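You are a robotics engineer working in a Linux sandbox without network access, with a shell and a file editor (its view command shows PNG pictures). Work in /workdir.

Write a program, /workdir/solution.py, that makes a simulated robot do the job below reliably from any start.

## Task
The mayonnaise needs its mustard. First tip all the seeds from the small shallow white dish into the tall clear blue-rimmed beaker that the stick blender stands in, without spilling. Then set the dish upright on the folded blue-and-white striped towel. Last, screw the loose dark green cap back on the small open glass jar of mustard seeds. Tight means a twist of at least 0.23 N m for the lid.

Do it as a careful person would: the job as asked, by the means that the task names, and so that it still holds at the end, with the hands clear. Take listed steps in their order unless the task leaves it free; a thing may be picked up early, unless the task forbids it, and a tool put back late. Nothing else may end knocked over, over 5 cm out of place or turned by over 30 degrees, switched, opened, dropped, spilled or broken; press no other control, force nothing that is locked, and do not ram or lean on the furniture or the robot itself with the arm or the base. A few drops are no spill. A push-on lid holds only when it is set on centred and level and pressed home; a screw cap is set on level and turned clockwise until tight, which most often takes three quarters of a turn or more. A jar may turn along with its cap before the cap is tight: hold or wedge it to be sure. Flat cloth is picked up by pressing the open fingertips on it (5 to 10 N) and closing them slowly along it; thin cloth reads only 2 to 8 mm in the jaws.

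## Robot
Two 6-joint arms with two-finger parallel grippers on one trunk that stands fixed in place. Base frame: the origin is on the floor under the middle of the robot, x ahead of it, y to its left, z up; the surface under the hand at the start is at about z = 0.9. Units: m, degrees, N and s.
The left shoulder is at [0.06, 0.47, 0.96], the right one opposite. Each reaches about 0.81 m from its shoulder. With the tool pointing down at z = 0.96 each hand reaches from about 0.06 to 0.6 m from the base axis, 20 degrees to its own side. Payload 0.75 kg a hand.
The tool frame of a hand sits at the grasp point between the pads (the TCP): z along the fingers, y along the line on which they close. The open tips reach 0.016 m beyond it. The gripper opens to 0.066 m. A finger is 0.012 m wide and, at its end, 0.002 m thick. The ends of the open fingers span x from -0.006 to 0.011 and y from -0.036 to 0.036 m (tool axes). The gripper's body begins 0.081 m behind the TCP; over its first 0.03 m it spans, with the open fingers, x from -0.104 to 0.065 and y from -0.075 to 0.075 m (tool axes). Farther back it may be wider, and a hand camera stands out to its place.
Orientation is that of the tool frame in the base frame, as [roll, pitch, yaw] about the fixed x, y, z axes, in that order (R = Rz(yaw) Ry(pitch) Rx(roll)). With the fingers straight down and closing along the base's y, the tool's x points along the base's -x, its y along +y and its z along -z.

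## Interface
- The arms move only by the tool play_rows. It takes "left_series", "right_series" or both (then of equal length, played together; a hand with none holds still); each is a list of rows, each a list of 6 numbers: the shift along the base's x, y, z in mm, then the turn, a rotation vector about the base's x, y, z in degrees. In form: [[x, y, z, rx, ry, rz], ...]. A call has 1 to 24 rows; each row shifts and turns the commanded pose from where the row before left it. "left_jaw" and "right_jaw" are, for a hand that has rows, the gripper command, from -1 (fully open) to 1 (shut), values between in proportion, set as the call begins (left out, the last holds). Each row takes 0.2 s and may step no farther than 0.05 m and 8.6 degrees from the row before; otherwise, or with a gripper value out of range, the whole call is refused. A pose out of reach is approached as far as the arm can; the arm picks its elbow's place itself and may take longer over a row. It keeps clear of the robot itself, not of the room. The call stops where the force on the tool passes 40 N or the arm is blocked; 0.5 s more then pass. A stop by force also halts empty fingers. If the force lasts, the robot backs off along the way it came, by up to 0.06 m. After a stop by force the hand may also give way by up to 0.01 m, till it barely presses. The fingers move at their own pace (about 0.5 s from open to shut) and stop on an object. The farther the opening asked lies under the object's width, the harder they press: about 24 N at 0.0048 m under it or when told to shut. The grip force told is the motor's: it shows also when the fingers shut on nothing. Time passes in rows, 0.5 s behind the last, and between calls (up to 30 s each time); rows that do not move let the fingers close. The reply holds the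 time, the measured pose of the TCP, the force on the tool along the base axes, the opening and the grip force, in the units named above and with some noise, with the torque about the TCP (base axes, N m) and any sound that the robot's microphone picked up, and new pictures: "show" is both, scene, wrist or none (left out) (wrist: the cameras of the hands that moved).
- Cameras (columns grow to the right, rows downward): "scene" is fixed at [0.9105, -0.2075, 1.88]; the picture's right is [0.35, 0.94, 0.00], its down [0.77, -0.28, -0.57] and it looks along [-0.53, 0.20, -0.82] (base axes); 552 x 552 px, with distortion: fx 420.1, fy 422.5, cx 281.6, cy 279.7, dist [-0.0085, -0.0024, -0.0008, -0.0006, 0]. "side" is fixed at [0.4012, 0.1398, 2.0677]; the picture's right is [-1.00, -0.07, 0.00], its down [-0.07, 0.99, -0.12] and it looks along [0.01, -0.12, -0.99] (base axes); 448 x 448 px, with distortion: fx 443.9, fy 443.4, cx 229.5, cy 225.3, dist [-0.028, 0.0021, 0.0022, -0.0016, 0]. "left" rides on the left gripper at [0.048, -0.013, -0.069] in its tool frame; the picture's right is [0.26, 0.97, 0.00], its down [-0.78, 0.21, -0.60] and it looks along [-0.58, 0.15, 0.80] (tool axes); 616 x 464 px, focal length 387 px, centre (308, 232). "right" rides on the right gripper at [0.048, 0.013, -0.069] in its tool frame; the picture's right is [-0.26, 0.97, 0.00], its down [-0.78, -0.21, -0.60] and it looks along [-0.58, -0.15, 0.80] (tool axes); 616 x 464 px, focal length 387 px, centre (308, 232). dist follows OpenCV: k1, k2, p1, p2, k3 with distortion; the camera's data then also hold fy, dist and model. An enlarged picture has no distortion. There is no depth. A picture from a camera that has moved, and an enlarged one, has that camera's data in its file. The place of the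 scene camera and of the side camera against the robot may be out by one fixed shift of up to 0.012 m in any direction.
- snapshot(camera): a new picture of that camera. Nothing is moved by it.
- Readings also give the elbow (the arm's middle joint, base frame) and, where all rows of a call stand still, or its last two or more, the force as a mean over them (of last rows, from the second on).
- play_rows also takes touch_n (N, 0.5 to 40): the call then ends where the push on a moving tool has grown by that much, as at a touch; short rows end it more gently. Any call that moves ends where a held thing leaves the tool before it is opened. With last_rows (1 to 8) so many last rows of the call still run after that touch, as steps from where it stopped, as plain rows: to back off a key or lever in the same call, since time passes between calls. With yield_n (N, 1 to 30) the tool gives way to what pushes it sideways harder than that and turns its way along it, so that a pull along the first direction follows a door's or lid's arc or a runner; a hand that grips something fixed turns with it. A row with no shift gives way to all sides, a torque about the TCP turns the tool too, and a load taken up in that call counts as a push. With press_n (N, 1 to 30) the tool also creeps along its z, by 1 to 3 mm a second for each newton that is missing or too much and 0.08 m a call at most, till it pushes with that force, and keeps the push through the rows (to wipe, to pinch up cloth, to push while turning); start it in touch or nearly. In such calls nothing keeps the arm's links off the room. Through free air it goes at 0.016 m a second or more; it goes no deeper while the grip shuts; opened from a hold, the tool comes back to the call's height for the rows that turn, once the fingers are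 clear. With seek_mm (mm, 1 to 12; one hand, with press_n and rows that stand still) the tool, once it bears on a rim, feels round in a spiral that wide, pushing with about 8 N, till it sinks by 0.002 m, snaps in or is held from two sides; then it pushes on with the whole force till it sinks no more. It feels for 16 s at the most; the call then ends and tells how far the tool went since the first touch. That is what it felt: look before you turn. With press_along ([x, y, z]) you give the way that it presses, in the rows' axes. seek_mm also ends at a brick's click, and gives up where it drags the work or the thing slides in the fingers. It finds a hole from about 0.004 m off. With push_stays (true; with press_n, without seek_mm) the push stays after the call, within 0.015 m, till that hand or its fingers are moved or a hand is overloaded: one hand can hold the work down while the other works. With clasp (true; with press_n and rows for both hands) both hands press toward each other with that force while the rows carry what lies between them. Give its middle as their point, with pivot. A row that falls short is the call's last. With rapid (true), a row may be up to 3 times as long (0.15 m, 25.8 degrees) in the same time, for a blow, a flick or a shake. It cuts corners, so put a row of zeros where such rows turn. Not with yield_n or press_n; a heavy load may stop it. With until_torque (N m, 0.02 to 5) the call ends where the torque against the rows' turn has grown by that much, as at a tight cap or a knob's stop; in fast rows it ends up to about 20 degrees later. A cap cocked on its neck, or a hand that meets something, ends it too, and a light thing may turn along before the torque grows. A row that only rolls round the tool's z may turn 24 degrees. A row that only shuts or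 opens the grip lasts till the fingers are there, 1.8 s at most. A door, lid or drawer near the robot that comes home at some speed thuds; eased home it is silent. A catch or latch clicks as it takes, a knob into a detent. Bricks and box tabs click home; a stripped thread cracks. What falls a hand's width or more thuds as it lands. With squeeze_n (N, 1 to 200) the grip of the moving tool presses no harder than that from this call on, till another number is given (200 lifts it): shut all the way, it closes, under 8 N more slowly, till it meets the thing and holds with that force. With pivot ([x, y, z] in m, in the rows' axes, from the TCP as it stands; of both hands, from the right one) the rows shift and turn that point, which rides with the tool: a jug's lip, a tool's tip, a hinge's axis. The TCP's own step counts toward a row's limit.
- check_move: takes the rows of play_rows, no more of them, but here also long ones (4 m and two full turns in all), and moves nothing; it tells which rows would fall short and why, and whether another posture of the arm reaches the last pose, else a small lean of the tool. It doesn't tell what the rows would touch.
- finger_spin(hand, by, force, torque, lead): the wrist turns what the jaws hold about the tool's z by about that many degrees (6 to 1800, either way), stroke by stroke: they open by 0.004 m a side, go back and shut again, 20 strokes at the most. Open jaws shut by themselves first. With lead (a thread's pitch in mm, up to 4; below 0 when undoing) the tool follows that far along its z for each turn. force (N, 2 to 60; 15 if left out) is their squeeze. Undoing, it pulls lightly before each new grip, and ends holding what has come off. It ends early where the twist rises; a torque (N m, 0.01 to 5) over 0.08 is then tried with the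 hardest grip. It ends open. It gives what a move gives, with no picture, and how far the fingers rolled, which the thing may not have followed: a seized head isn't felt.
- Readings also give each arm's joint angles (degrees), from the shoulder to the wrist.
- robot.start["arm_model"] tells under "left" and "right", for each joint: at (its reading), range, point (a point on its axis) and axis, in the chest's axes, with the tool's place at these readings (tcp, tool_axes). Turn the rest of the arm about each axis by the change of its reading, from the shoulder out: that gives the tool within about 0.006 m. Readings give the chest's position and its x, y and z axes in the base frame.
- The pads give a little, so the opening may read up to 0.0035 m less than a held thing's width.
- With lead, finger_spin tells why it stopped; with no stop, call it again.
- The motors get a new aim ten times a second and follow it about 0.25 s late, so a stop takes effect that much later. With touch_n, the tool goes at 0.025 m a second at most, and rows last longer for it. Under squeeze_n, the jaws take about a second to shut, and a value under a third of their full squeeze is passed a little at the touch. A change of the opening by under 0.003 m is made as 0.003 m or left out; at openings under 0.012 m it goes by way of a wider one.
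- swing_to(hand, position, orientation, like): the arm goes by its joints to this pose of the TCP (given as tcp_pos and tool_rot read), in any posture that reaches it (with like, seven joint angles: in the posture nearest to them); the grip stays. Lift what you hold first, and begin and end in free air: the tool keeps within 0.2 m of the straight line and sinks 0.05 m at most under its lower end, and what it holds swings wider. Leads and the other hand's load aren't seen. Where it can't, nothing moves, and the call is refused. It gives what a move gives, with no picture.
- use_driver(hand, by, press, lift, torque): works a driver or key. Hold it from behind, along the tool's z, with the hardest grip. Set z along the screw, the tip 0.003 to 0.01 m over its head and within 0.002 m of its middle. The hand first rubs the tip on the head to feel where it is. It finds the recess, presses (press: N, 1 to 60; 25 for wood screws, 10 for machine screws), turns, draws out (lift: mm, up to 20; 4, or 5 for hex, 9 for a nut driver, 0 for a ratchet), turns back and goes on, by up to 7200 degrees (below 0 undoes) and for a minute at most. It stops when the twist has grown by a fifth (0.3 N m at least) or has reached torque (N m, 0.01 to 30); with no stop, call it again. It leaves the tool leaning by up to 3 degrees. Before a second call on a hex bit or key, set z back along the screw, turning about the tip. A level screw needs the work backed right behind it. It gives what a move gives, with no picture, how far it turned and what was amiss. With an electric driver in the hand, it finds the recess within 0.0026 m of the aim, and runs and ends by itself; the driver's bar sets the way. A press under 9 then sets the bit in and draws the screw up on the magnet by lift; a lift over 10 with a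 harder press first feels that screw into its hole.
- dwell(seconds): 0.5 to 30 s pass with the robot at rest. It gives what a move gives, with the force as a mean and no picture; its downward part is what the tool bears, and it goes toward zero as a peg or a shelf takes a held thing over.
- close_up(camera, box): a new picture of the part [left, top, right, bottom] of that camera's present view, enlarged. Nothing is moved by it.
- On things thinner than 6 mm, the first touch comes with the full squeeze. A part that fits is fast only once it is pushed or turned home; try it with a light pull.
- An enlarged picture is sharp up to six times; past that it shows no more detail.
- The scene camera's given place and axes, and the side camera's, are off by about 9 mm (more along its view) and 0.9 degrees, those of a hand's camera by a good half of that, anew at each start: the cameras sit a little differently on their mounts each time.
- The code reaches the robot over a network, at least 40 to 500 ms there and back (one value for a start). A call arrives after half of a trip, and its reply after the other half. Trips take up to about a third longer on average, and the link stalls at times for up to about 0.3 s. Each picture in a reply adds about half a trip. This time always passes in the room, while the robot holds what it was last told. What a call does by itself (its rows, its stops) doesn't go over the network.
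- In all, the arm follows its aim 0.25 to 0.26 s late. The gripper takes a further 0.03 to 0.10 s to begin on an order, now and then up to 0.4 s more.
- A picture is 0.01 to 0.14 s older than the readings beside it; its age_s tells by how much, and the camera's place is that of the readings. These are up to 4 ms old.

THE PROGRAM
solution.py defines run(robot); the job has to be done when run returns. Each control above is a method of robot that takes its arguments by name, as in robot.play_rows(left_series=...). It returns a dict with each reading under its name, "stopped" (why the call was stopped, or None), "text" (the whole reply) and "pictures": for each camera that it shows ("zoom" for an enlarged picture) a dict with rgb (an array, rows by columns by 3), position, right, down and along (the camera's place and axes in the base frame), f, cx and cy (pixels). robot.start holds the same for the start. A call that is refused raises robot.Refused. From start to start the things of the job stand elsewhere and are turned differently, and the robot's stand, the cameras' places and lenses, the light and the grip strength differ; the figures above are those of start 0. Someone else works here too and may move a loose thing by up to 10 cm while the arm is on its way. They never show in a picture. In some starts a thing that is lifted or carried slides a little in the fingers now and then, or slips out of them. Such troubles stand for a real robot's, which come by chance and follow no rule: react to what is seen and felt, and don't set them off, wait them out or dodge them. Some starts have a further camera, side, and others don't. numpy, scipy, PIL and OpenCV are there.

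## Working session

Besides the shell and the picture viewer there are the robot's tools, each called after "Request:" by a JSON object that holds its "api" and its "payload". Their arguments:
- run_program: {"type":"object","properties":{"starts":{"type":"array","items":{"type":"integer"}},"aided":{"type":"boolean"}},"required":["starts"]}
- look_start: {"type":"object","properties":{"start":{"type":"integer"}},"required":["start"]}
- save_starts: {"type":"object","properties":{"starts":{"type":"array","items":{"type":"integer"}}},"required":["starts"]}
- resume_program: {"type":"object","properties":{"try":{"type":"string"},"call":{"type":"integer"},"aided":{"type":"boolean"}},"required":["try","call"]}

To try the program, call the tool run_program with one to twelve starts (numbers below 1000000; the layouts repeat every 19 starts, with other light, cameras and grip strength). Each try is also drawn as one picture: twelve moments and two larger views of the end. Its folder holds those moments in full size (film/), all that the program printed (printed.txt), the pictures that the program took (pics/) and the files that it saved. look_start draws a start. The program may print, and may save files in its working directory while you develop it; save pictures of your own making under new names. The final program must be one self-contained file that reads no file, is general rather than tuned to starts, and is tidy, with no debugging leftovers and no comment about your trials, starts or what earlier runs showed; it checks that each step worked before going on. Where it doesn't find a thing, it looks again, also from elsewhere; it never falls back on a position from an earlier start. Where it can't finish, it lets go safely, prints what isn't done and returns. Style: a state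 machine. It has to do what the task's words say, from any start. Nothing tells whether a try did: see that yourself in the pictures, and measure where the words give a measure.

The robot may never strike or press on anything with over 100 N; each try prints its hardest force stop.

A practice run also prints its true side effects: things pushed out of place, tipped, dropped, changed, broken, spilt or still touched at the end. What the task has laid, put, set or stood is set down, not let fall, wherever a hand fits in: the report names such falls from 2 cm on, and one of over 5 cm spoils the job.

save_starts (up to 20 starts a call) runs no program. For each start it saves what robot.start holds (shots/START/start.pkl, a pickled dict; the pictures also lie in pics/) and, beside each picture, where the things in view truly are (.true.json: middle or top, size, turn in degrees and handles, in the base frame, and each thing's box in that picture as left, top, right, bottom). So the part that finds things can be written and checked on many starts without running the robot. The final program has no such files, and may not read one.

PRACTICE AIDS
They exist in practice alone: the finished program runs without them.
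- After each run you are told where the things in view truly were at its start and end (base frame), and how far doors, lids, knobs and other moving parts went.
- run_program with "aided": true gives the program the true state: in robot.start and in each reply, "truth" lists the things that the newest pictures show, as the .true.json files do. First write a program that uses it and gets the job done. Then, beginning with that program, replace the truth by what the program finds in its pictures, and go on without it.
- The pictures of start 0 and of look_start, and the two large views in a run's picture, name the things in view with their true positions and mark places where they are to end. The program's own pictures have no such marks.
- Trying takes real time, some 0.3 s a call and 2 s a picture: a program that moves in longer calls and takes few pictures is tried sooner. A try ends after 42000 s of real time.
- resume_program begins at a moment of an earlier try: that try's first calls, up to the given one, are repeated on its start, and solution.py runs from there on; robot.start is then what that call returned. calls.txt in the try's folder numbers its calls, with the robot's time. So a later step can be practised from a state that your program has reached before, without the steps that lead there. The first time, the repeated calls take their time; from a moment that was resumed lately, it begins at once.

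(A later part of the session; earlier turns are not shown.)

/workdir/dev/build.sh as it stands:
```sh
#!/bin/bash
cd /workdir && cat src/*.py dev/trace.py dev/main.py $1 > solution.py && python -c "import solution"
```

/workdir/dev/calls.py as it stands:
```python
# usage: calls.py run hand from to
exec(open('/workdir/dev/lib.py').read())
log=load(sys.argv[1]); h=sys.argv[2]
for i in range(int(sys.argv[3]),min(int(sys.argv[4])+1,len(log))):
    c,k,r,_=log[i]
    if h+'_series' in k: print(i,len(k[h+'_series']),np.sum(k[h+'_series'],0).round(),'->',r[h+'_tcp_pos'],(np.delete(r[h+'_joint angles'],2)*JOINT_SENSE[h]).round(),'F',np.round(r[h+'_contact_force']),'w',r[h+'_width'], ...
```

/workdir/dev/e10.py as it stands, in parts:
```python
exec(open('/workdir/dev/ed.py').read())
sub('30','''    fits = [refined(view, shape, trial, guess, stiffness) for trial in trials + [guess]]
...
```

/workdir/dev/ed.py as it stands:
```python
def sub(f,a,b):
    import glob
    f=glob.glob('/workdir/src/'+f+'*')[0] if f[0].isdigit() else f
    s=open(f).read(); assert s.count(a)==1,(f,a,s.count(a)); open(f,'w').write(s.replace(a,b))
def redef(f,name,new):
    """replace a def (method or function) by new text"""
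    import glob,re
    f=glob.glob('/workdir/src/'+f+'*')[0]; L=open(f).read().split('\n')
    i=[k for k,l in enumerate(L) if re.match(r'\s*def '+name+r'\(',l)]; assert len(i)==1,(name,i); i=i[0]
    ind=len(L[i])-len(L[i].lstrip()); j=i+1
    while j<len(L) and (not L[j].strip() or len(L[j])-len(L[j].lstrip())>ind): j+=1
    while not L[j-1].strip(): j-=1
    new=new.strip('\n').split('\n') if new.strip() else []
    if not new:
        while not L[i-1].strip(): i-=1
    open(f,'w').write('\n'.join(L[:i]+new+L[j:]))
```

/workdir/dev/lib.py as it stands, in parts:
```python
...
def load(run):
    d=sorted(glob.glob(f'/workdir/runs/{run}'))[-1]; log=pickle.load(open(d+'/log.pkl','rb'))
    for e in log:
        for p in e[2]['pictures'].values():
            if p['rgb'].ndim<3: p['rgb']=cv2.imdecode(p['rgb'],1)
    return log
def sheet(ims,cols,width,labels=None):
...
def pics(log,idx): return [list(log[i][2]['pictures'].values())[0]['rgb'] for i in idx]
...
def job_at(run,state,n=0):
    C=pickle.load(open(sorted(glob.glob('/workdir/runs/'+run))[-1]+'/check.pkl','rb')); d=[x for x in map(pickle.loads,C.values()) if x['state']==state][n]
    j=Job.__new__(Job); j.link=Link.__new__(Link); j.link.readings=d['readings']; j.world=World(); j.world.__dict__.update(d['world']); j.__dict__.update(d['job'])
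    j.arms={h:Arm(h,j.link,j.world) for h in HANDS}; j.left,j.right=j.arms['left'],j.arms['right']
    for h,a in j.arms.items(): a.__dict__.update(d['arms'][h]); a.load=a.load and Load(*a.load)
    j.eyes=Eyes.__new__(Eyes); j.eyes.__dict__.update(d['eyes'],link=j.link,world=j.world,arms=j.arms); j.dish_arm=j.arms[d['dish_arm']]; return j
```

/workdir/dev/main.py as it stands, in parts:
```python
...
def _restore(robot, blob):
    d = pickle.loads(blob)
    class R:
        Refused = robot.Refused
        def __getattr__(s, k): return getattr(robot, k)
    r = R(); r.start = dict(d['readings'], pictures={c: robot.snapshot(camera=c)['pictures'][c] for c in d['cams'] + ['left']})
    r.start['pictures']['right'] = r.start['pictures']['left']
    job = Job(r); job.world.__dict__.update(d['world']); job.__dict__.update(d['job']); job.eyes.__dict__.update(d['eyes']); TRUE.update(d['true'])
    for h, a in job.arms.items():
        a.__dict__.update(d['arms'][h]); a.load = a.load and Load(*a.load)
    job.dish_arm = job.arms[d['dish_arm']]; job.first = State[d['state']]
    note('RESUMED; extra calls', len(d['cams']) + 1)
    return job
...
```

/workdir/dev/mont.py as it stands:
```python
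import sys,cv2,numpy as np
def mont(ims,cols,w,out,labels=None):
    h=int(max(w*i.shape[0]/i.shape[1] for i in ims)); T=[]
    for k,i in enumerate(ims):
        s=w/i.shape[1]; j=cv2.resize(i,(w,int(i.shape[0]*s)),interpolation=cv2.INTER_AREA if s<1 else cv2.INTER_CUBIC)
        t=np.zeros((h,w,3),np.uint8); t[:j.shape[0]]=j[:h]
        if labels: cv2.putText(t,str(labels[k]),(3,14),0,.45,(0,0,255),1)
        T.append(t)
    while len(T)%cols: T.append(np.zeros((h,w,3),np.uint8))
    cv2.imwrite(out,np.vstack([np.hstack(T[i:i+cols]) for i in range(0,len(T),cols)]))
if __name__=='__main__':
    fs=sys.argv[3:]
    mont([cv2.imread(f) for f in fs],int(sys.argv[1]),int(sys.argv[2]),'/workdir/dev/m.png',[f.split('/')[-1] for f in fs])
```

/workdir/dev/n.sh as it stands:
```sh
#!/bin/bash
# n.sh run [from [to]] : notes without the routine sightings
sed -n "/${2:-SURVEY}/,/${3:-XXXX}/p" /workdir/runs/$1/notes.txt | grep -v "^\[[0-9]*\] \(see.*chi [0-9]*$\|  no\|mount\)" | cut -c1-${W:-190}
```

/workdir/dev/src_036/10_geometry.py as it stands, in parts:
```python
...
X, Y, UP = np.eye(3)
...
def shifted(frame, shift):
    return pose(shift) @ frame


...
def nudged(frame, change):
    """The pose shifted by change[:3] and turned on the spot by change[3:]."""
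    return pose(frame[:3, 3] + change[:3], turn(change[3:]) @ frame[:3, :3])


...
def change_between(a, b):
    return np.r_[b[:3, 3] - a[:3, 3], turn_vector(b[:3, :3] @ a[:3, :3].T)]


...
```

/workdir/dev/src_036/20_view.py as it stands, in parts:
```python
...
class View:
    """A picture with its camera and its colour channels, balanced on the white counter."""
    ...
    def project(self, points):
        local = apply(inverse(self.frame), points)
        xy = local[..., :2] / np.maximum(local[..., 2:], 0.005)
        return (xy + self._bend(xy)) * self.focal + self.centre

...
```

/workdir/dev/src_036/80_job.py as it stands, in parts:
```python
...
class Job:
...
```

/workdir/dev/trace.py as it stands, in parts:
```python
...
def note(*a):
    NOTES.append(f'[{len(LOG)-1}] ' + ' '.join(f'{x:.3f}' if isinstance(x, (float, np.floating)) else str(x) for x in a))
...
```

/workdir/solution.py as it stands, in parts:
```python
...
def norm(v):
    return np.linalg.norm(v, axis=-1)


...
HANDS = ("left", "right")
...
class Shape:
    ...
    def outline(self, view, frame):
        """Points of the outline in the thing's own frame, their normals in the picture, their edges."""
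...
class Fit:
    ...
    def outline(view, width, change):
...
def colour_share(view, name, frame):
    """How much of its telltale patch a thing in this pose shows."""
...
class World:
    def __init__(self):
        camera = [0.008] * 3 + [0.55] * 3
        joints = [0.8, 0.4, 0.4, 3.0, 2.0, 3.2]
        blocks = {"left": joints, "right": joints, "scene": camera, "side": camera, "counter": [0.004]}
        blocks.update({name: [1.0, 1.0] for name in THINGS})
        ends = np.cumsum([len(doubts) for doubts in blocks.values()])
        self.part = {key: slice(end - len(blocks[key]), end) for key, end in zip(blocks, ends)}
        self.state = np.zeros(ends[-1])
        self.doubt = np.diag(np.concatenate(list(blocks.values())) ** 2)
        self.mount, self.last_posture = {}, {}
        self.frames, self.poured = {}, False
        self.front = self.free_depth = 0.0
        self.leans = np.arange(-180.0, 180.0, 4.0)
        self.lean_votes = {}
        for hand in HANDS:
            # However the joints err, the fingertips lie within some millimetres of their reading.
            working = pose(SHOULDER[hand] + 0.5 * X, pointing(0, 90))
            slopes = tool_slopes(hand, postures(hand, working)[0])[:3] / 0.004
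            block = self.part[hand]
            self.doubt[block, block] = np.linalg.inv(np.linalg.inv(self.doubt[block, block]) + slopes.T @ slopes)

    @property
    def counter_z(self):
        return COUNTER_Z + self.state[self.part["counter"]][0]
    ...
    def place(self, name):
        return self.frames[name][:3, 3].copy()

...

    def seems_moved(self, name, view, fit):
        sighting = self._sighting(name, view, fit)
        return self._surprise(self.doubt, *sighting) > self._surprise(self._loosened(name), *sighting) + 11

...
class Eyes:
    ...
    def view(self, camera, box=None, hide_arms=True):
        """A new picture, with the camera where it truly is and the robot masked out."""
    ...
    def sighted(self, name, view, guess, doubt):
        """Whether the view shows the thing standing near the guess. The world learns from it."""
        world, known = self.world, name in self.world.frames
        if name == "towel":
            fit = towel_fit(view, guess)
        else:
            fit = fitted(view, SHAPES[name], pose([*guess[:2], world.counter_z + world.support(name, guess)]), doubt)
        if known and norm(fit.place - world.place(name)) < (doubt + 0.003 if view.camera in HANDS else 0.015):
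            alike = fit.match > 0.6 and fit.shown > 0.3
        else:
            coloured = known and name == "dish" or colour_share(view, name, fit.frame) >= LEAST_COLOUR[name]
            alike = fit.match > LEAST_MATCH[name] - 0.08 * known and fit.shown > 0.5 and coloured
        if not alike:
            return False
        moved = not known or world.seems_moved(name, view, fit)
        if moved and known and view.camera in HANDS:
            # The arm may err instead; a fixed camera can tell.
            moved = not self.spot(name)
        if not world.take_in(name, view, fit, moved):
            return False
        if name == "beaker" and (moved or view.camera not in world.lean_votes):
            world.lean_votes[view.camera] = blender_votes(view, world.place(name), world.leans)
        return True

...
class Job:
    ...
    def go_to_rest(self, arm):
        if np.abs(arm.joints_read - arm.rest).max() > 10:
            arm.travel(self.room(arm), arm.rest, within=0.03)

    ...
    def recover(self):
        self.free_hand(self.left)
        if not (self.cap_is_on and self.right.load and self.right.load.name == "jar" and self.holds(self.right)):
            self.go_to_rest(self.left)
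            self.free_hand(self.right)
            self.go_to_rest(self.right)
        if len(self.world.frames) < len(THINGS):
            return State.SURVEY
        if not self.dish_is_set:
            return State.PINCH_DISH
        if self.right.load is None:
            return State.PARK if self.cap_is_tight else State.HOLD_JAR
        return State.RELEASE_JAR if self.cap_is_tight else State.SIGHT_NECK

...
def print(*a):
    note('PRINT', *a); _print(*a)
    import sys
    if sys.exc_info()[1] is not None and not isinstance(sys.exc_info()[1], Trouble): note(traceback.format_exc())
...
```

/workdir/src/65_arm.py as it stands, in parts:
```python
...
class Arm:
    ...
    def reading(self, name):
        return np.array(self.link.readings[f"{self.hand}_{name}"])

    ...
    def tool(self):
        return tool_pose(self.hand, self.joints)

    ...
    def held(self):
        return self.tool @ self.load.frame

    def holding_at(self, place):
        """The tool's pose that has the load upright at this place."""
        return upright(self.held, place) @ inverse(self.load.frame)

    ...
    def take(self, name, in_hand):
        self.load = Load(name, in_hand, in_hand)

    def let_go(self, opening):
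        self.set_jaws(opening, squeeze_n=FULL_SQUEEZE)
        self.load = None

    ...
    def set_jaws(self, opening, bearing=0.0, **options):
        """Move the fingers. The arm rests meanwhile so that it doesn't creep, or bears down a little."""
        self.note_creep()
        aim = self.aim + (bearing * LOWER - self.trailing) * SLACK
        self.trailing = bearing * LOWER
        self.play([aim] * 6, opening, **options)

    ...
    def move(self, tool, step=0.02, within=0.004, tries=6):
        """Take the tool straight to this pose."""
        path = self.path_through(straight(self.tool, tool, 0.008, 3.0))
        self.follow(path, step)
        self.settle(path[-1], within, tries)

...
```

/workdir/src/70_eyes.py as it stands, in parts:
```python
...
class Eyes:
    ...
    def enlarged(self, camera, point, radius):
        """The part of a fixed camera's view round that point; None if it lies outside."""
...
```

```bash
cd /workdir && python - <<'EOF'
exec(open('dev/ed.py').read())
sub('70','''        if known and norm(fit.place - world.place(name)) < (doubt + 0.003 if view.camera in HANDS else 0.015):
            alike = fit.match > 0.6 and fit.shown > 0.3
''','''        if known and norm(fit.place - world.place(name)) < (1.3 * doubt if view.camera in HANDS else 0.015):
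            # Seen from the side, other upright things have much the jar's outline.
            coloured = name != "jar" or view.camera in self.fixed or colour_share(view, name, fit.frame) > 0.1
            alike = fit.match > 0.6 and fit.shown > 0.3 and coloured
''')
sub('50','''slopes.T @ slopes)

''','''slopes.T @ slopes)
        self.first_doubt = self.doubt.copy()

''')
sub('50','''    def seems_moved(''','''    def forget_errors(self, hand):
        """Learn this arm's errors afresh, in case a false sighting has spoilt them."""
        block = self.part[hand]
        self.state[block] = self.doubt[block] = self.doubt[:, block] = 0.0
        self.doubt[block, block] = 2 * self.first_doubt[block, block]

    def seems_moved(''')
sub('80','''            self.go_to_rest(self.right)
        if len(''','''            self.go_to_rest(self.right)
            self.world.forget_errors("right")
        if len(''')
EOF
python dev/lint.py; dev/build.sh; python -c "import ast;ast.parse(open('solution.py').read())"; grep -h "beaker" runs/037_start78/notes.txt | head -3; python - <<'EOF'
exec(open('/workdir/dev/lib.py').read())
for s in (78,81,82,83,84,85,86,87): print(s,job_at(f'037_start{s}','POUR').world.blender_azimuth,end='; ')
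EOF
echo; dev/n.sh 037_start81 PINCH_DISH POUR | cut -c1-170 | head -30;  dev/n.sh 037_start86 PINCH_DISH CHECK_DISH | grep -v " see " | cut -c1-170 | head -40
```

```text
unused ['__init__']
undefined set()
2248 lines
[20] see beaker scene m0.78 s1.00 c0.70 [0.642 0.265 0.903] chi 0
[22] see beaker side m0.85 s1.00 c0.51 [0.641 0.264 0.903] chi 2
[26] see beaker left m0.83 s1.00 c0.17 [0.642 0.271 0.901] chi 7
78 20.0; 81 16.0; 82 20.0; 83 20.0; 84 20.0; 85 20.0; 86 16.0; 87 20.0; 
[28] ===== PINCH_DISH t 23.400
[34] line up dish
[43] STOPPED play_rows stopped in row 6 (left hand): the held thing left the tool; the commanded pose is now the measured one
[43] PRINT PINCH_DISH: the left arm didn't get there: stopped in row 6 (left hand): the held thing left the tool; the commanded pose is now the measured one
[43] ===== RECOVER t 54.500
[49] ===== PINCH_DISH t 67.300
[57] line up dish
[68] held dish m0.94 s0.28 w10.2 F11 tip 2 [0.504 0.122 0.934] tilt 2 | 
[68] ===== CARRY_DISH t 105.500
[72] held dish m0.94 s0.31 w8.7 F17 tip 5 [0.508 0.121 1.106] tilt 5 | 
[74] held dish m0.79 s0.36 w8.0 F16 tip 3 [0.567 0.238 1.096] tilt 1 | 
[77] ===== POUR t 115.700
[96] ===== PINCH_DISH t 161.100
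[101] line up dish
[113] held dish m0.92 s0.61 w9.5 F10 tip 7 [ 0.32  -0.01   0.927] tilt 7 | 
[113] ===== SET_DISH t 191.500
[114] held dish m0.93 s0.62 w9.5 F10 tip 9 [ 0.321 -0.012  0.929] tilt 9 | 
[118] held dish m0.94 s0.63 w9.4 F11 tip 5 [ 0.418 -0.161  0.968] tilt 4 | 
[123] ===== CHECK_DISH t 206.400
[128] ===== HOLD_JAR t 215.200
[137] line up jar
[142] line up jar
[154] jar in hand m0.94 [-1.6  0.3 -1.3] z 0.9024 tool 0.9657  
[158] jar in hand m0.96 [-0.6  0.3 -1.6] z 0.9102 tool 0.9745 {'lifted': True} 
[160] jar in hand m0.95 [-0.7  0.3 -1.6] z 0.9167 tool 0.9808 {'lifted': True} 
[169] jar in hand m0.94 [-0.3  0.6 -1.8] z 0.9012 tool 0.9648  
[170] ===== SIGHT_NECK t 286.900
[176] not on jar m0.70 s1.00 [ 3.9 -4.6 79.8] tilt 3.0 turned 0 sunk 0.0 
[182] neck [0.4181 0.1348 0.8985] counter 0.9006 m0.91 s0.64 [-0.5 -0.1  0.1] m0.74 s0.72 [ 0.6  0.3 -0.9] m0.82 s0.64 [0.1 0.2 0. ]
[182] twist 0.04
[28] ===== PINCH_DISH t 28.700
[34] line up dish
[47] STOPPED play_rows stopped in row 7 (left hand): the held thing left the tool; the commanded pose is now the measured one
[47] PRINT PINCH_DISH: the left arm didn't get there: stopped in row 7 (left hand): the held thing left the tool; the commanded pose is now the measured one
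[47] ===== RECOVER t 65.800
[53] ===== PINCH_DISH t 79.200
[61] line up dish
[71] held dish m0.98 s0.34 w10.2 F13 tip 2 [0.481 0.071 0.937] tilt 2 | 
[71] ===== CARRY_DISH t 117.900
[75] held dish m0.90 s0.35 w10.2 F13 tip 2 [0.485 0.07  1.114] tilt 1 | 
[77] held dish m0.87 s0.39 w10.0 F12 tip 1 [0.568 0.192 1.097] tilt 3 | 
[80] ===== POUR t 128.900
[82] held dish m0.85 s0.39 w10.0 F12 tip 1 [0.61  0.177 1.115] tilt 53 | 
[86] held dish m0.80 s0.33 w9.0 F20 tip 2 [0.565 0.189 1.088] tilt 5 | 
[87] seeds left 0.000
[87] ===== SET_DISH t 150.900
[88] held dish m0.80 s0.35 w9.0 F20 tip 2 [0.565 0.189 1.089] tilt 5 | 
[91] held dish m0.91 s0.32 w8.6 F20 tip 3 [ 0.469 -0.094  0.974] tilt 2 | 
[99] ===== CHECK_DISH t 171.100
```

```bash
cd /workdir && cat > dev/slipped.py <<'EOF'
exec(open('dev/lib.py').read())
import os
ims=[];lab=[]
for d in sorted(glob.glob('runs/'+sys.argv[1])):
    run=os.path.basename(d)
    C=[(i,pickle.loads(x)) for i,x in pickle.load(open(d+'/check.pkl','rb')).items()]
    for (i0,a),(i,b) in zip(C,C[1:]):
        if a['state']=='RECOVER' and b['state']=='PINCH_DISH' and not b['world']['poured']:
            log=load(run); k=next(k for k in range(i,len(log)) if log[k][1].get('camera')=='left')
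            ims+=pics(log,[k]); lab.append(f'{run} {k}')
print(lab); sheet(ims,3,560,lab)
EOF
python dev/slipped.py '03[67]_*'
```

```text
['036_start70 69', '036_start73 69', '036_start75 73', '036_start79 60', '037_start81 52', '037_start86 56']
```

View /workdir/dev/m.png

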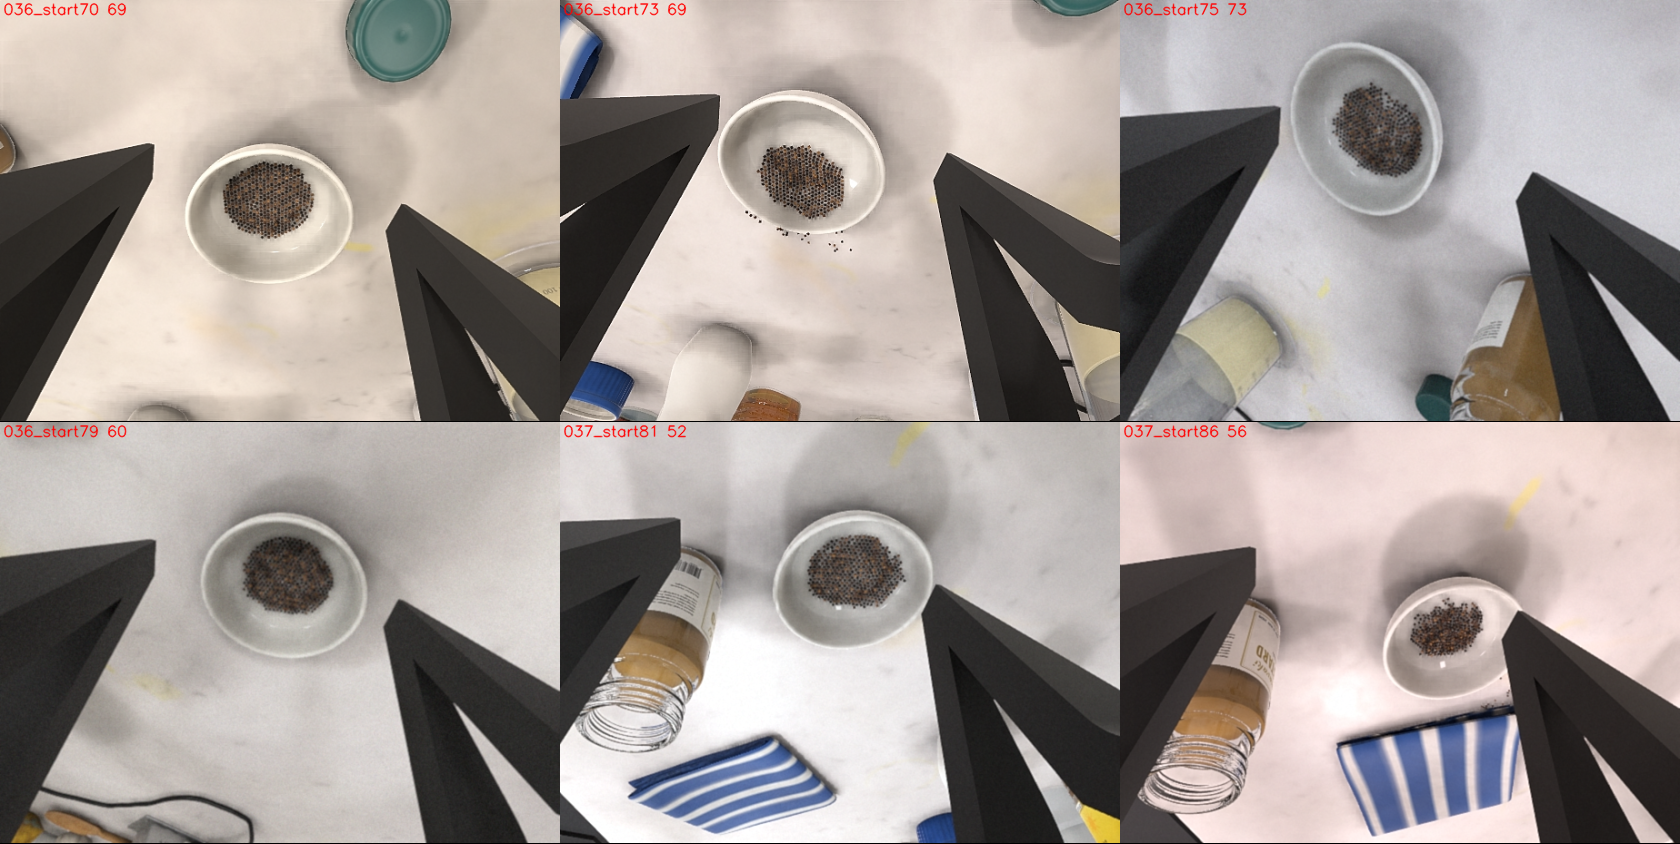

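```bash
cd /workdir && awk '/===== PINCH_DISH/{n++} n==1' runs/036_start73/notes.txt | cut -c1-170; python dev/calls.py 036_start73 left 36 66 | cut -c1-170 | head -34; echo; python dev/calls.py 037_start86 left 37 52 | cut -c1-170; python - <<'EOF'
exec(open('dev/lib.py').read())
a=load('036_start73'); b=load('037_start86')
ia=[i for i in range(40,70) if a[i][1].get('camera')=='left'][-4:-1]; ib=[i for i in range(57,76) if b[i][1].get('camera')=='left']
ims=pics(a,ia)+pics(b,[ib[0]])
for l in (a,b):
    i=[i for i,e in enumerate(l) if e[0]=='snapshot' and e[1].get('camera')=='scene'][-1]; p=l[i][2]['pictures']['scene']; u=View(p).project(np.array([.48,.07,.9])).astype(int)
    ims.append(cv2.resize(p['rgb'][max(u[1]-45,0):u[1]+45,max(u[0]-60,0):u[0]+60],(616,464),interpolation=cv2.INTER_CUBIC))
sheet(ims,3,520,ia+[ib[0],'73 end','86 end'])
EOF
```

```text
[28] ===== PINCH_DISH t 23.500
[30] see dish left m0.99 s1.00 c0.94 [0.505 0.07  0.901] chi 1
[33] see dish left m0.96 s0.63 c0.95 [0.506 0.07  0.901] chi 0
[33] line up dish
[36] see dish left m0.90 s0.67 c0.81 [0.506 0.07  0.901] chi 1
[48] held dish m0.89 s0.51 w9.5 F11 tip 3 [0.504 0.075 0.935] tilt 4 | 
[48] ===== CARRY_DISH t 57.200
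[50] see beaker scene m0.80 s1.00 c0.77 [0.649 0.228 0.901] chi 0
[52] held dish m0.95 s0.57 w14.9 F14 tip 39 [0.487 0.072 1.089] tilt 36 | 
[52] PRINT CARRY_DISH: the dish has slipped in the fingers
[52] ===== RECOVER t 61.900
[54] held dish m0.93 s0.55 w14.9 F14 tip 39 [0.487 0.072 1.09 ] tilt 35 | 
[56] held dish m0.88 s0.55 w14.5 F13 tip 35 [0.46  0.078 0.972] tilt 34 | 
37 7 [ 11.  -7. -38.   1.   1.   0.] -> [0.4672, 0.0965, 0.9229] [-31.  32.  79. -42.  59. -64.] F [-16.  10.   1.] w 0.0218 
38 5 [ 2. -0. -5.  0. -0. -0.] -> [0.4699, 0.0944, 0.9184] [-31.  33.  78. -41.  59. -64.] F [-13.   9.   1.] w 0.0218 
39 5 [-2.  5. -5.  0.  1.  0.] -> [0.4698, 0.0963, 0.9163] [-31.  33.  78. -41.  59. -64.] F [-0. -1.  3.] w 0.0218 
40 5 [ 1. -2. 18. -1. -1.  0.] -> [0.4695, 0.0964, 0.917] [-31.  33.  78. -41.  59. -64.] F [13. -9. -2.] w 0.0218 
41 5 [-1. -3.  2. -0. -0.  0.] -> [0.4679, 0.0948, 0.9172] [-31.  33.  78. -41.  59. -65.] F [ 8. -3. -3.] w 0.0218 
42 5 [ 2.  2.  0. -0. -0. -0.] -> [0.4696, 0.096, 0.9176] [-31.  33.  78. -41.  59. -64.] F [13. -7. -3.] w 0.0218 
43 6 [-0. -1. -6.  0.  1. -0.] -> [0.4697, 0.0957, 0.9183] [-31.  33.  78. -41.  59. -64.] F [-9.  4. -0.] w 0.0116 
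44 6 [ 0. -0.  1.  0. -0. -0.] -> [0.47, 0.0954, 0.9194] [-31.  33.  78. -41.  59. -64.] F [-11.   7.  -0.] w 0.0114 
45 6 [ 0. -1.  1. -0. -0. -0.] -> [0.4701, 0.0949, 0.9202] [-31.  33.  78. -41.  59. -64.] F [-6.  3. -3.] w 0.0134 
46 6 [ 0. -0.  1. -0. -0. -0.] -> [0.4702, 0.0946, 0.9207] [-31.  33.  78. -41.  59. -64.] F [-3.  2.  0.] w 0.0098 
47 7 [-11.   6.  34.  -0.  -0.  -0.] -> [0.4631, 0.0994, 0.9431] [-31.  30.  78. -40.  62. -66.] F [ 16. -11.  -5.] w 0.0095 
51 13 [ -2.   1. 160.  -0.  -3.   0.] -> [0.4624, 0.1008, 1.1166] [-31.  25.  52. -33.  83. -84.] F [-17.  10. -14.] w 0.0149 
53 4 [0. 0. 0. 0. 0. 0.] -> [0.4625, 0.1008, 1.1174] [-31.  25.  52. -33.  83. -84.] F [-13.   8. -11.] w 0.0149 
55 13 [ -15.   11. -120.    0.    3.  -20.] -> [0.4453, 0.1145, 1.0023] [-29.  31.  65. -39.  84. -57.] F [-20.  12.  -5.] w 0.0145 
57 10 [ 19. -24. -45.   1.   0.   0.] -> [0.4614, 0.0907, 0.9581] [-30.  38.  60. -39.  81. -57.] F [-20.  13.  -3.] w 0.0145 
58 6 [-0.  2.  6. -0. -0. -0.] -> [0.4619, 0.0909, 0.958] [-30.  38.  60. -39.  81. -57.] F [-6.  2. -3.] w 0.0149 
59 16 [-16.  23. -26.  -1.  -0.   0.] -> [0.4453, 0.1127, 0.9241] [-29.  35.  73. -40.  75. -49.] F [ 22. -13.  -0.] w 0.007 
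60 5 [-1.  1.  2. -0. -0.  0.] -> [0.4437, 0.114, 0.9249] [-29.  34.  74. -40.  75. -49.] F [ 22. -12.  -2.] w 0.007 
61 6 [-0. -1. -6.  0.  1. -0.] -> [0.4436, 0.114, 0.9252] [-29.  34.  74. -40.  75. -49.] F [10. -7. -2.] w 0.0218 
62 6 [-0.  0.  0. -0.  0. -0.] -> [0.4431, 0.1145, 0.9256] [-29.  34.  74. -40.  75. -49.] F [ 5. -2. -2.] w 0.0419 
63 6 [-9. 12. 36.  0. -0.  0.] -> [0.4376, 0.1241, 0.9543] [-28.  31.  74. -40.  78. -50.] F [14. -8. -4.] w 0.0419 
64 21 [-145.  347.  185.   33.  -27.  -24.] -> [0.2901, 0.4696, 1.1656] [ -1. -21.  90.   1. 111.  -1.] F [-0. -2.  4.] w 0.0419 

38 7 [ 14.  -1. -23.  -0.  -0.  -0.] -> [0.431, 0.1054, 0.918] [-36.  19. 101. -42.  35. -75.] F [-9.  7.  1.] w 0.0218 
39 5 [-2. -3.  1.  0.  0. -0.] -> [0.4316, 0.1039, 0.9187] [-36.  20. 100. -41.  35. -76.] F [-12.   8.  -1.] w 0.0218 
40 5 [-3.  1. 12. -1. -1. -0.] -> [0.4299, 0.103, 0.9179] [-36.  20. 100. -41.  35. -76.] F [13. -9. -3.] w 0.0218 
41 5 [ 2.  2.  1. -0. -0.  0.] -> [0.4307, 0.1047, 0.918] [-36.  19. 100. -42.  35. -76.] F [ 10. -10.  -4.] w 0.0218 
42 5 [ 1. -4.  5. -0. -1. -0.] -> [0.4302, 0.1025, 0.9196] [-36.  19. 100. -41.  35. -76.] F [ 0.  1. -7.] w 0.0218 
43 6 [ -1.   2. -10.   1.   1.   0.] -> [0.4298, 0.102, 0.92] [-36.  19. 100. -42.  35. -76.] F [ 6. -4.  0.] w 0.0108 
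44 6 [-0. -0.  0. -0. -0. -0.] -> [0.4297, 0.102, 0.9201] [-36.  19. 100. -42.  35. -76.] F [ 7. -4.  0.] w 0.0108 
45 6 [-0.  0.  0. -0. -0. -0.] -> [0.4304, 0.102, 0.9204] [-36.  19. 100. -42.  35. -76.] F [ 8. -4. -0.] w 0.0128 
46 6 [ 0.  0.  0.  0. -0.  0.] -> [0.4303, 0.102, 0.9205] [-36.  19. 100. -42.  35. -76.] F [ 7. -5. -0.] w 0.0104 
47 7 [-13.   2.  33.  -0.  -0.  -0.] -> [0.4173, 0.1054, 0.9473] [-37.  15. 101. -37.  38. -81.] F [-3.  3. -2.] w 0.0 STOP
48 4 [0. 0. 0. 0. 0. 0.] -> [0.4174, 0.1053, 0.9475] [-37.  15. 101. -37.  38. -81.] F [-3.  3. -1.] w 0.0 
49 6 [ 0. -0.  0.  0. -0. -0.] -> [0.4178, 0.1059, 0.9472] [-37.  15. 101. -37.  38. -81.] F [-3.  2. -1.] w 0.02 
50 6 [-11.   1.  40.  -1.  -1.  -0.] -> [0.4078, 0.1082, 0.9744] [-38.  12. 100. -34.  41. -86.] F [ 0.  0. -8.] w 0.02 
51 19 [-110.  369.  178.   50.  -15.  -62.] -> [0.3026, 0.4723, 1.1683] [ -0. -18.  87.   1. 112.   3.] F [ 0. -2. -8.] w 0.02 
```

View /workdir/dev/m.png

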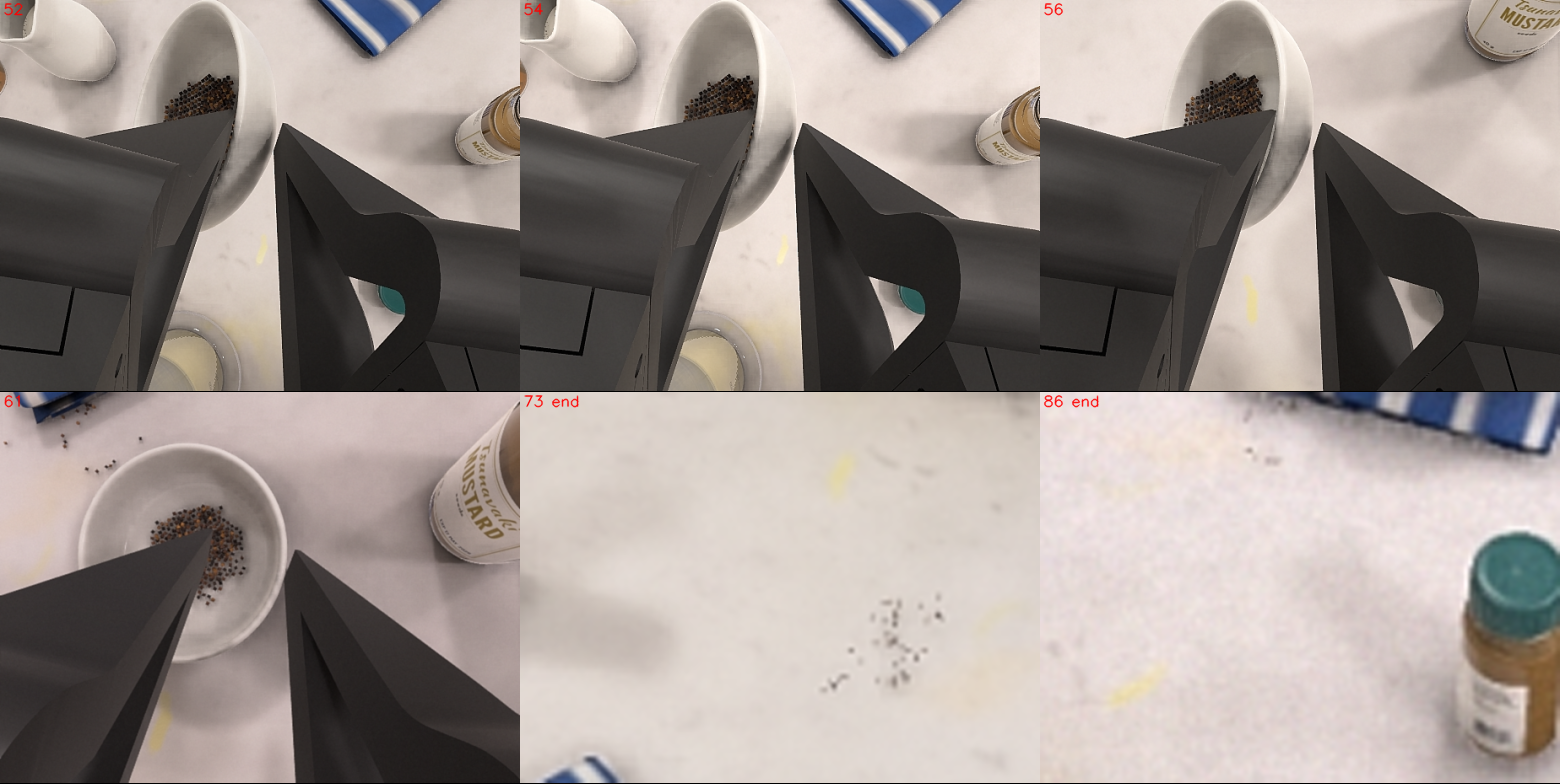

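```bash
cd /workdir && for d in runs/02[19]_* runs/03[367]_*; do awk -v d=${d#runs/} '/===== POUR/{exit} /held dish/{h=$6" "$7" "$8" "$9" z"$12$13} /PRINT.*(slipped|left the tool|barely)/{print d, h, substr($0,1,90)}' $d/notes.txt; done
```

```text
033_start60 w15.6 F14 tip 38 z1.09] [49] PRINT CARRY_DISH: the dish has slipped in the fingers
033_start60 w15.6 F13 tip 39 z0.969]tilt [57] PRINT RECOVER: the left arm didn't get there: stopped in row 15 (left hand): the held
033_start65 w16.3 F14 tip 51 z1.077]tilt [53] PRINT CARRY_DISH: the dish has slipped in the fingers
036_start70 w10.3 F12 tip 15 z0.928]tilt [52] PRINT PINCH_DISH: the dish has slipped in the fingers
036_start73 w14.9 F14 tip 39 z1.089]tilt [52] PRINT CARRY_DISH: the dish has slipped in the fingers
036_start75 w16.8 F14 tip 61 z1.069]tilt [53] PRINT CARRY_DISH: the dish has slipped in the fingers
036_start79 w10.2 F11 tip 13 z0.925]tilt [45] PRINT PINCH_DISH: the dish has slipped in the fingers
037_start81  [43] PRINT PINCH_DISH: the left arm didn't get there: stopped in row 6 (left hand): the he
037_start86  [47] PRINT PINCH_DISH: the left arm didn't get there: stopped in row 7 (left hand): the he
```

```bash
cd /workdir && cat dev/main.py dev/resume.py dev/stop_at.py dev/build.sh; sed -i "s/    job.dish_arm = job.arms\[d\['dish_arm'\]\]; job.first/    if not isinstance(job.world.lean_votes, dict): job.world.lean_votes = {c: job.world.lean_votes for c in ('scene', 'side', 'left')}\n&/" dev/trace.py; cat > dev/x_step.py <<'EOF'

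def put_down(self, arm, place, droop=0.0):
    def shot(s):
        self.eyes.enlarged('scene', place + 0.02 * UP, 0.07); self.eyes.view('left'); note(s, 'w', arm.width * 1e3, 'F', arm.reading('grip_force'), arm.tool[:3, 3])
    note('droop', droop, place)
    arm.take("dish", arm.load.taken)
    down = arm.holding_at(place)
    arm.move(shifted(down, droop * (UP + 0.8 * arm.held[:3, 0])), 0.008, within=0.002, tries=2); shot('landed')
    arm.set_jaws(0, squeeze_n=4); shot('soft')
    a, b = arm.tool, shifted(down, 0.005 * UP)
    for k in range(1, 6):
        arm.move(nudged(a, change_between(a, b) * k / 5), 0.004, tries=0); shot(k)
    arm.let_go(arm.width + 0.015); shot('open')
    raise Halt
Job.put_down = put_down
EOF
```

```text
def _fmt(n):
    t = TRUE.get(n)
    return f"{t['centre']} yaw {t['yaw']:.0f} tilt {t.get('tilt')}" if t else ''
def _wrap(cls, name, before=None, after=None):
    f = getattr(cls, name)
    def g(self, *a, **k):
        if before: before(self, *a, **k)
        r = f(self, *a, **k)
        if after: after(self, r, *a, **k)
        return r
    setattr(cls, name, g)
for _s in State:
    if hasattr(Job, _s.name.lower()): _wrap(Job, _s.name.lower(), lambda self, _n=_s.name: (note('=====', _n, 't', self.link.readings['clock']), _checkpoint(self, _n)))
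FITS = []
CHECK = {}
def _checkpoint(job, name):
    d = dict(state=name, world=job.world.__dict__, true=TRUE, readings={k: v for k, v in job.link.readings.items() if k not in ('pictures', 'truth')},
             arms={h: {k: (tuple(v) if isinstance(v, tuple) else v) for k, v in a.__dict__.items() if k not in ('link', 'world')} for h, a in job.arms.items()},
             job={k: v for k, v in job.__dict__.items() if not isinstance(v, (Link, World, Arm, Eyes)) and k != 'arms'}, dish_arm=job.dish_arm.hand,
             eyes={k: v for k, v in job.eyes.__dict__.items() if k not in ('link', 'world', 'arms', 'fixed')}, cams=list(job.eyes.fixed))
    CHECK[len(LOG) - 1] = pickle.dumps(d)
def _restore(robot, blob):
    d = pickle.loads(blob)
    class R:
        Refused = robot.Refused
        def __getattr__(s, k): return getattr(robot, k)
    r = R(); r.start = dict(d['readings'], pictures={c: robot.snapshot(camera=c)['pictures'][c] for c in d['cams'] + ['left']})
    r.start['pictures']['right'] = r.start['pictures']['left']
    job = Job(r); job.world.__dict__.update(d['world']); job.__dict__.update(d['job']); job.eyes.__dict__.update(d['eyes']); TRUE.update(d['true'])
    for h, a in job.arms.items():
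        a.__dict__.update(d['arms'][h]); a.load = a.load and Load(*a.load)
    job.dish_arm = job.arms[d['dish_arm']]; job.first = State[d['state']]
    note('RESUMED; extra calls', len(d['cams']) + 1)
    return job
BLOB = None
_fitted, _towel_fit = fitted, towel_fit
def fitted(view, shape, guess, *a):
    f = _fitted(view, shape, guess, *a); FITS.append(f)
    LOG[-1][3].setdefault('fits', []).append(([n for n, s in SHAPES.items() if s is shape][0], view.frame.copy(), guess, a, f.frame, f.match, f.shown)); LOG[-1][3]['free'] = cv2.imencode('.png', (view.free * 255).astype(np.uint8))[1]
    return f
_fih = fitted_in_hand
def fitted_in_hand(view, shape, guess, *a):
    f = _fih(view, shape, guess, *a); FITS.append(f)
    LOG[-1][3].setdefault('fits', []).append(([n for n, s in SHAPES.items() if s is shape][0], view.frame.copy(), guess, a, f.frame, f.match, f.shown)); LOG[-1][3]['free'] = cv2.imencode('.png', (view.free * 255).astype(np.uint8))[1]
    return f
def towel_fit(view, guess):
    f = _towel_fit(view, guess); FITS.append(f); return f
_STACK = []; _CHI = [0]
def _t_before(self, name, view, fit, moved):
    _CHI[0] = f"chi {self._surprise(self._loosened(name) if moved else self.doubt, *self._sighting(name, view, fit)):.0f}" + (' MOVED' if moved and name in self.frames else '')
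_wrap(World, 'take_in', _t_before)
def _s_after(self, r, name, view, guess, doubt):
    f = FITS[_STACK.pop()]; t = TRUE.get(name)
    p = self.world.place(name) if r else f.place
    note('see' if r else '  no', name, view.camera, f'm{f.match:.2f} s{f.shown:.2f} c{colour_share(view, name, f.frame):.2f}', ((p[:2] - t['centre'][:2]) * 1e3).round(1) if t else p.round(3), _CHI[0]); _CHI[0] = ''
_wrap(Eyes, 'sighted', lambda *a: _STACK.append(len(FITS)), _s_after)
def _l_after(self, r, arm, view=None):
    f = FITS[-1]; n = arm.load.name; w = arm.tool @ arm.load.frame
    note('held', n, f'm{f.match:.2f} s{f.shown:.2f} w{arm.width*1e3:.1f} F{arm.reading("grip_force"):.0f}', f'tip {tipping_of(arm.load):.0f}' if n == 'dish' else (arm.load.frame[:3, 3] * 1e3).round(1), apply(w, SHAPES[n].height / 2 * UP).round(3), f'tilt {angle_between(w[:3, 2], UP):.0f} |', _fmt(n))
_wrap(Eyes, 'load_seen', None, _l_after)
def _rel():
    c, j = TRUE.get('cap'), TRUE.get('jar')
    return f"| true {((np.array(c['centre']) - j['centre']) * 1e3).round() + [0, 0, 41]} tilt {c.get('tilt')} rel yaw {wrapped(c['yaw'] - j['yaw']):.0f} jar yaw {j['yaw']:.0f} tilt {j.get('tilt')} z {j['centre'][2]}" if c and j else ''
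JOB = []
_wrap(Job, '__init__', lambda self, r: JOB.append(self))
def _c_after(self, r, guess):
    f = max(FITS[-2:], key=lambda f: f.match)
    note('on jar' if r is not None else 'not on jar', f'm{f.match:.2f} s{f.shown:.2f}', ((f.place - guess[:3, 3] + CAP_SET_ON * UP) * 1e3).round(1), f'tilt {angle_between(f.axis, UP):.1f} turned {JOB[-1].turned:.0f} sunk {JOB[-1].sunk*1e3:.1f}', _rel())
_wrap(Eyes, 'cap_near', None, _c_after)
_mo = mouth_offset
def mouth_offset(view, point):
    r = _mo(view, point); f = FITS[-1]
    LOG[-1][3]['mouth'] = dict(point=point, r=r, true=pickle.dumps(TRUE), left=inverse(JOB[-1].sighted_jar()) @ JOB[-1].left.held, cap=JOB[-1].left.held)
    note('mouth', (r[0][:2] * 1e3).round(1), f'clear {r[1]:.2f} jar m{f.match:.2f} s{f.shown:.2f}', np.degrees(f.axis[:2]).round(1), f'z {f.place[2]:.4f}'); return r
def _b_after(self, r, *a, **k):
    NOTES.pop(); f = FITS[-1]; note('cap at', (r * 1e3).round(1), f'm{f.match:.2f} tilt {tilt_of(self.left.held):.0f} in hand', (self.left.load.frame[:3, 3] * 1e3).round(1), _rel())
_wrap(Job, 'cap_over_jar', None, _b_after)
_wrap(Arm, 'stir', lambda self, r: note('stir', r * 1e3))
def _tw(self, r):
    c, j = TRUE.get('cap'), TRUE.get('jar'); t = f' {r:.2f}' + (f"({wrapped(c['yaw'] - j['yaw']):.0f},{j['yaw']:.0f})" if c and j else '')
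    if ' twist ' in NOTES[-1]: NOTES[-1] += t
    else: note('twist' + t)
_wrap(Job, 'twist', None, _tw)
def _sl(self, r, arm):
    note('seeds left', r); LOG[-1][3]['seeds'] = dict(cam=inverse(arm.load.frame) @ self.world.mount[arm.hand], tool=inverse(arm.load.frame), width=arm.width)
_wrap(Eyes, 'seeds_left', None, _sl)
_wrap(Eyes, 'calibrate', None, lambda self, r, arm: note('mount', arm.hand, change_between(self.nominal[arm.hand], self.world.mount[arm.hand])))
_LAG = []
def _st_after(self, r, *a, **k):
    d = norm(change_between(*tool_pose(self.hand, np.array([self.joints_read + self.trailing * SLACK + _LAG[-1], self.aim])))[:3])
    if d > 0.009: note('windup', self.hand, round(d * 1e3))
_wrap(Arm, 'settle', lambda self, *a, **k: _LAG.append(self.aim - self.trailing * SLACK - self.joints_read), _st_after)
_wrap(Job, 'line_up', lambda self, arm, name, *a: note('line up', name))
def _jb(self, r, views):
    note('neck', r, f'counter {self.world.counter_z:.4f}', *[f'm{f.match:.2f} s{f.shown:.2f} {((f.place - r) * 1e3).round(1) if r is not None else f.place}' for f in FITS[-3:]])
_wrap(Eyes, 'jar_below', None, _jb)
def _jh(self, r, **k):
    a = self.arms['right']; f = max(FITS[-6 if k else -3:], key=lambda f: f.match); FITS.append(f)
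    if not JOB[-1].left.load: note('jar in hand', f'm{f.match:.2f}', ((apply(a.load.frame, .064 * UP) - apply(a.load.taken, .064 * UP)) * 1e3).round(1), f'z {a.held[2,3]:.4f} tool {a.tool[2,3]:.4f}', k or '', _fmt('jar'))
_wrap(Eyes, 'jar_in_hand', None, _jh)
_print = print
def print(*a):
    note('PRINT', *a); _print(*a)
    import sys
    if sys.exc_info()[1] is not None and not isinstance(sys.exc_info()[1], Trouble): note(traceback.format_exc())
_run = run
def run(robot):
    try: (lambda j: j.run(j.__dict__.pop('first')))(_restore(robot, BLOB)) if BLOB else _run(robot)
    except Exception: note(traceback.format_exc()); _print('CRASH')
    try:
        e = JOB[-1].eyes
        for c in e.fixed: e.enlarged(c, e.world.place('beaker') + .03 * UP, .13)
        e.enlarged('scene', np.array([.47, .08, .92]), .25)
    except Exception: note(traceback.format_exc())
    note('END', *[f'\n   {n} {_fmt(n)}' for n in THINGS if n in TRUE])
    finish(); pickle.dump(CHECK, open('check.pkl', 'wb'))
import sys,pickle,glob,base64,zlib
d=sorted(glob.glob('/workdir/runs/'+sys.argv[1]))[-1]; C=pickle.load(open(d+'/check.pkl','rb'))
ks=[k for k,b in C.items() if pickle.loads(b)['state']==sys.argv[2]]; k=ks[int(sys.argv[3]) if len(sys.argv)>3 else 0]
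open('/workdir/solution.py','a').write(f"\nimport base64,zlib\nBLOB=zlib.decompress(base64.b64decode({base64.b64encode(zlib.compress(C[k]))!r}))\n"); print(d.split('/')[-1],'call',k,'of',ks)
def _stop(self): return State.DONE
Job.hold_jar = _stop
#!/bin/bash
cd /workdir && cat src/*.py dev/trace.py dev/main.py $1 > solution.py && python -c "import solution"
```

```bash
cd /workdir && grep -n "def _restore" dev/*.py; sed -i "s/^    job.dish_arm = job.arms\[d\['dish_arm'\]\]; job.first/    if not isinstance(job.world.lean_votes, dict): job.world.lean_votes = {c: job.world.lean_votes for c in ('scene', 'side', 'left')}\n&/" dev/main.py; grep -c "isinstance(job.world.lean_votes" dev/main.py dev/trace.py; sed -i 's/    raise Halt/    Job.pinch_dish = lambda self: State.DONE/' dev/x_step.py; dev/build.sh dev/x_step.py; python dev/resume.py 036_start73 RECOVER
```

```text
dev/main.py:23:def _restore(robot, blob):
dev/main.py:1
dev/trace.py:0
036_start73 call 52 of [52]
```

Request:
{"api": "resume_program", "payload": {"try": "036_start73", "call": 52}}

```text
start 73: the program ran to its end; ended at 102 s after 40 calls; force stops 0; side effects: none; picture: runs/038_start73/film.png
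truly, at the start (base frame, m): dish of mustard seeds middle [0.5, 0.07, 0.915], turned -90.0 degrees; blending beaker middle [0.643, 0.228, 0.977], turned -90.0 degrees; folded tea towel middle [0.333, -0.101, 0.908], turned 21.0 degrees; mustard seed jar middle [0.318, 0.101, 0.95], turned 132.0 degrees; lid middle [0.42, 0.2, 0.909], turned -90.0 degrees; top drawer middle [0.479, 0.315, 0.78], slid to 0.0 (shut 0.0, open 0.475)
truly, at the end (base frame, m): dish of mustard seeds middle [0.461, 0.068, 0.915], turned -116.0 degrees; blending beaker middle [0.643, 0.228, 0.977], turned -90.0 degrees; folded tea towel middle [0.333, -0.101, 0.908], turned 21.0 degrees; mustard seed jar middle [0.318, 0.101, 0.95], turned 132.0 degrees; lid middle [0.42, 0.2, 0.909], turned -90.0 degrees
truly, parts that move: top drawer slides from 0 (shut) to 475 (open) mm: 0 at the start, 0 to 0 on the way, 0 at the end; blender turbo key slides from 0 (shut) to 2 (open) mm: -0 at the start, -0 to -0 on the way, -0 at the end; blender on key slides from 0 (shut) to 2 (open) mm: -0 at the start, -0 to -0 on the way, -0 at the end; speed dial turns from 0 (shut) to 160 (open) degrees: 0 at the start, 0 to 0 on the way, 0 at the end; socket switch turns from -9 (shut) to 9 (open) degrees: 9 at the start, 9 to 9 on the way, 9 at the end; second drawer slides from 0 (shut) to 475 (open) mm: 0 at the start, 0 to 0 on the way, 0 at the end
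Not done: tipping all the seeds into the beaker.
Not done: setting the dish on the towel.
Not done: screwing the cap tight.
```

```bash
cd /workdir && cut -c1-150 runs/038_start73/notes.txt | head -20; cat > dev/steps.py <<'EOF'
exec(open('dev/lib.py').read())
l=load(sys.argv[1]); i=[i for i,e in enumerate(l[:-3]) if e[0]=='close_up'][-8:]
ims=pics(l,i); ims+=[ims[0]*0]*(8-len(ims))
sheet(ims+[p[:330,90:420] for p in pics(l,[k+1 for k in i])],4,330,i+[0]*(8-len(i))+i)
EOF
python dev/steps.py 038_start73
```

```text
[0] RESUMED; extra calls 3
[0] ===== RECOVER t 61.900
[2] held dish m0.93 s0.57 w14.9 F14 tip 38 [0.488 0.073 1.092] tilt 35 | 
[4] held dish m0.91 s0.58 w14.5 F13 tip 35 [0.462 0.079 0.975] tilt 34 | 
[4] droop 0.034 [0.47   0.08   0.9008]
[8] landed w 7.300 F 16.5 [0.4709 0.0907 0.9586]
[11] soft w 7.300 F 16.9 [0.4707 0.091  0.9583]
[14] 1 w 7.300 F 16.3 [0.4668 0.0958 0.9442]
[17] 2 w 7.300 F 15.6 [0.4634 0.0985 0.9471]
[20] 3 w 7.300 F 16.2 [0.459  0.1033 0.9404]
[23] 4 w 7.300 F 16.3 [0.4554 0.1089 0.9352]
[26] 5 w 7.200 F 16.1 [0.452  0.1111 0.9308]
[29] open w 22.200 F 0.0 [0.4518 0.111  0.9311]
[34] PRINT Not done: tipping all the seeds into the beaker.
[34] PRINT Not done: setting the dish on the towel.
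[34] PRINT Not done: screwing the cap tight.
[37] END
```

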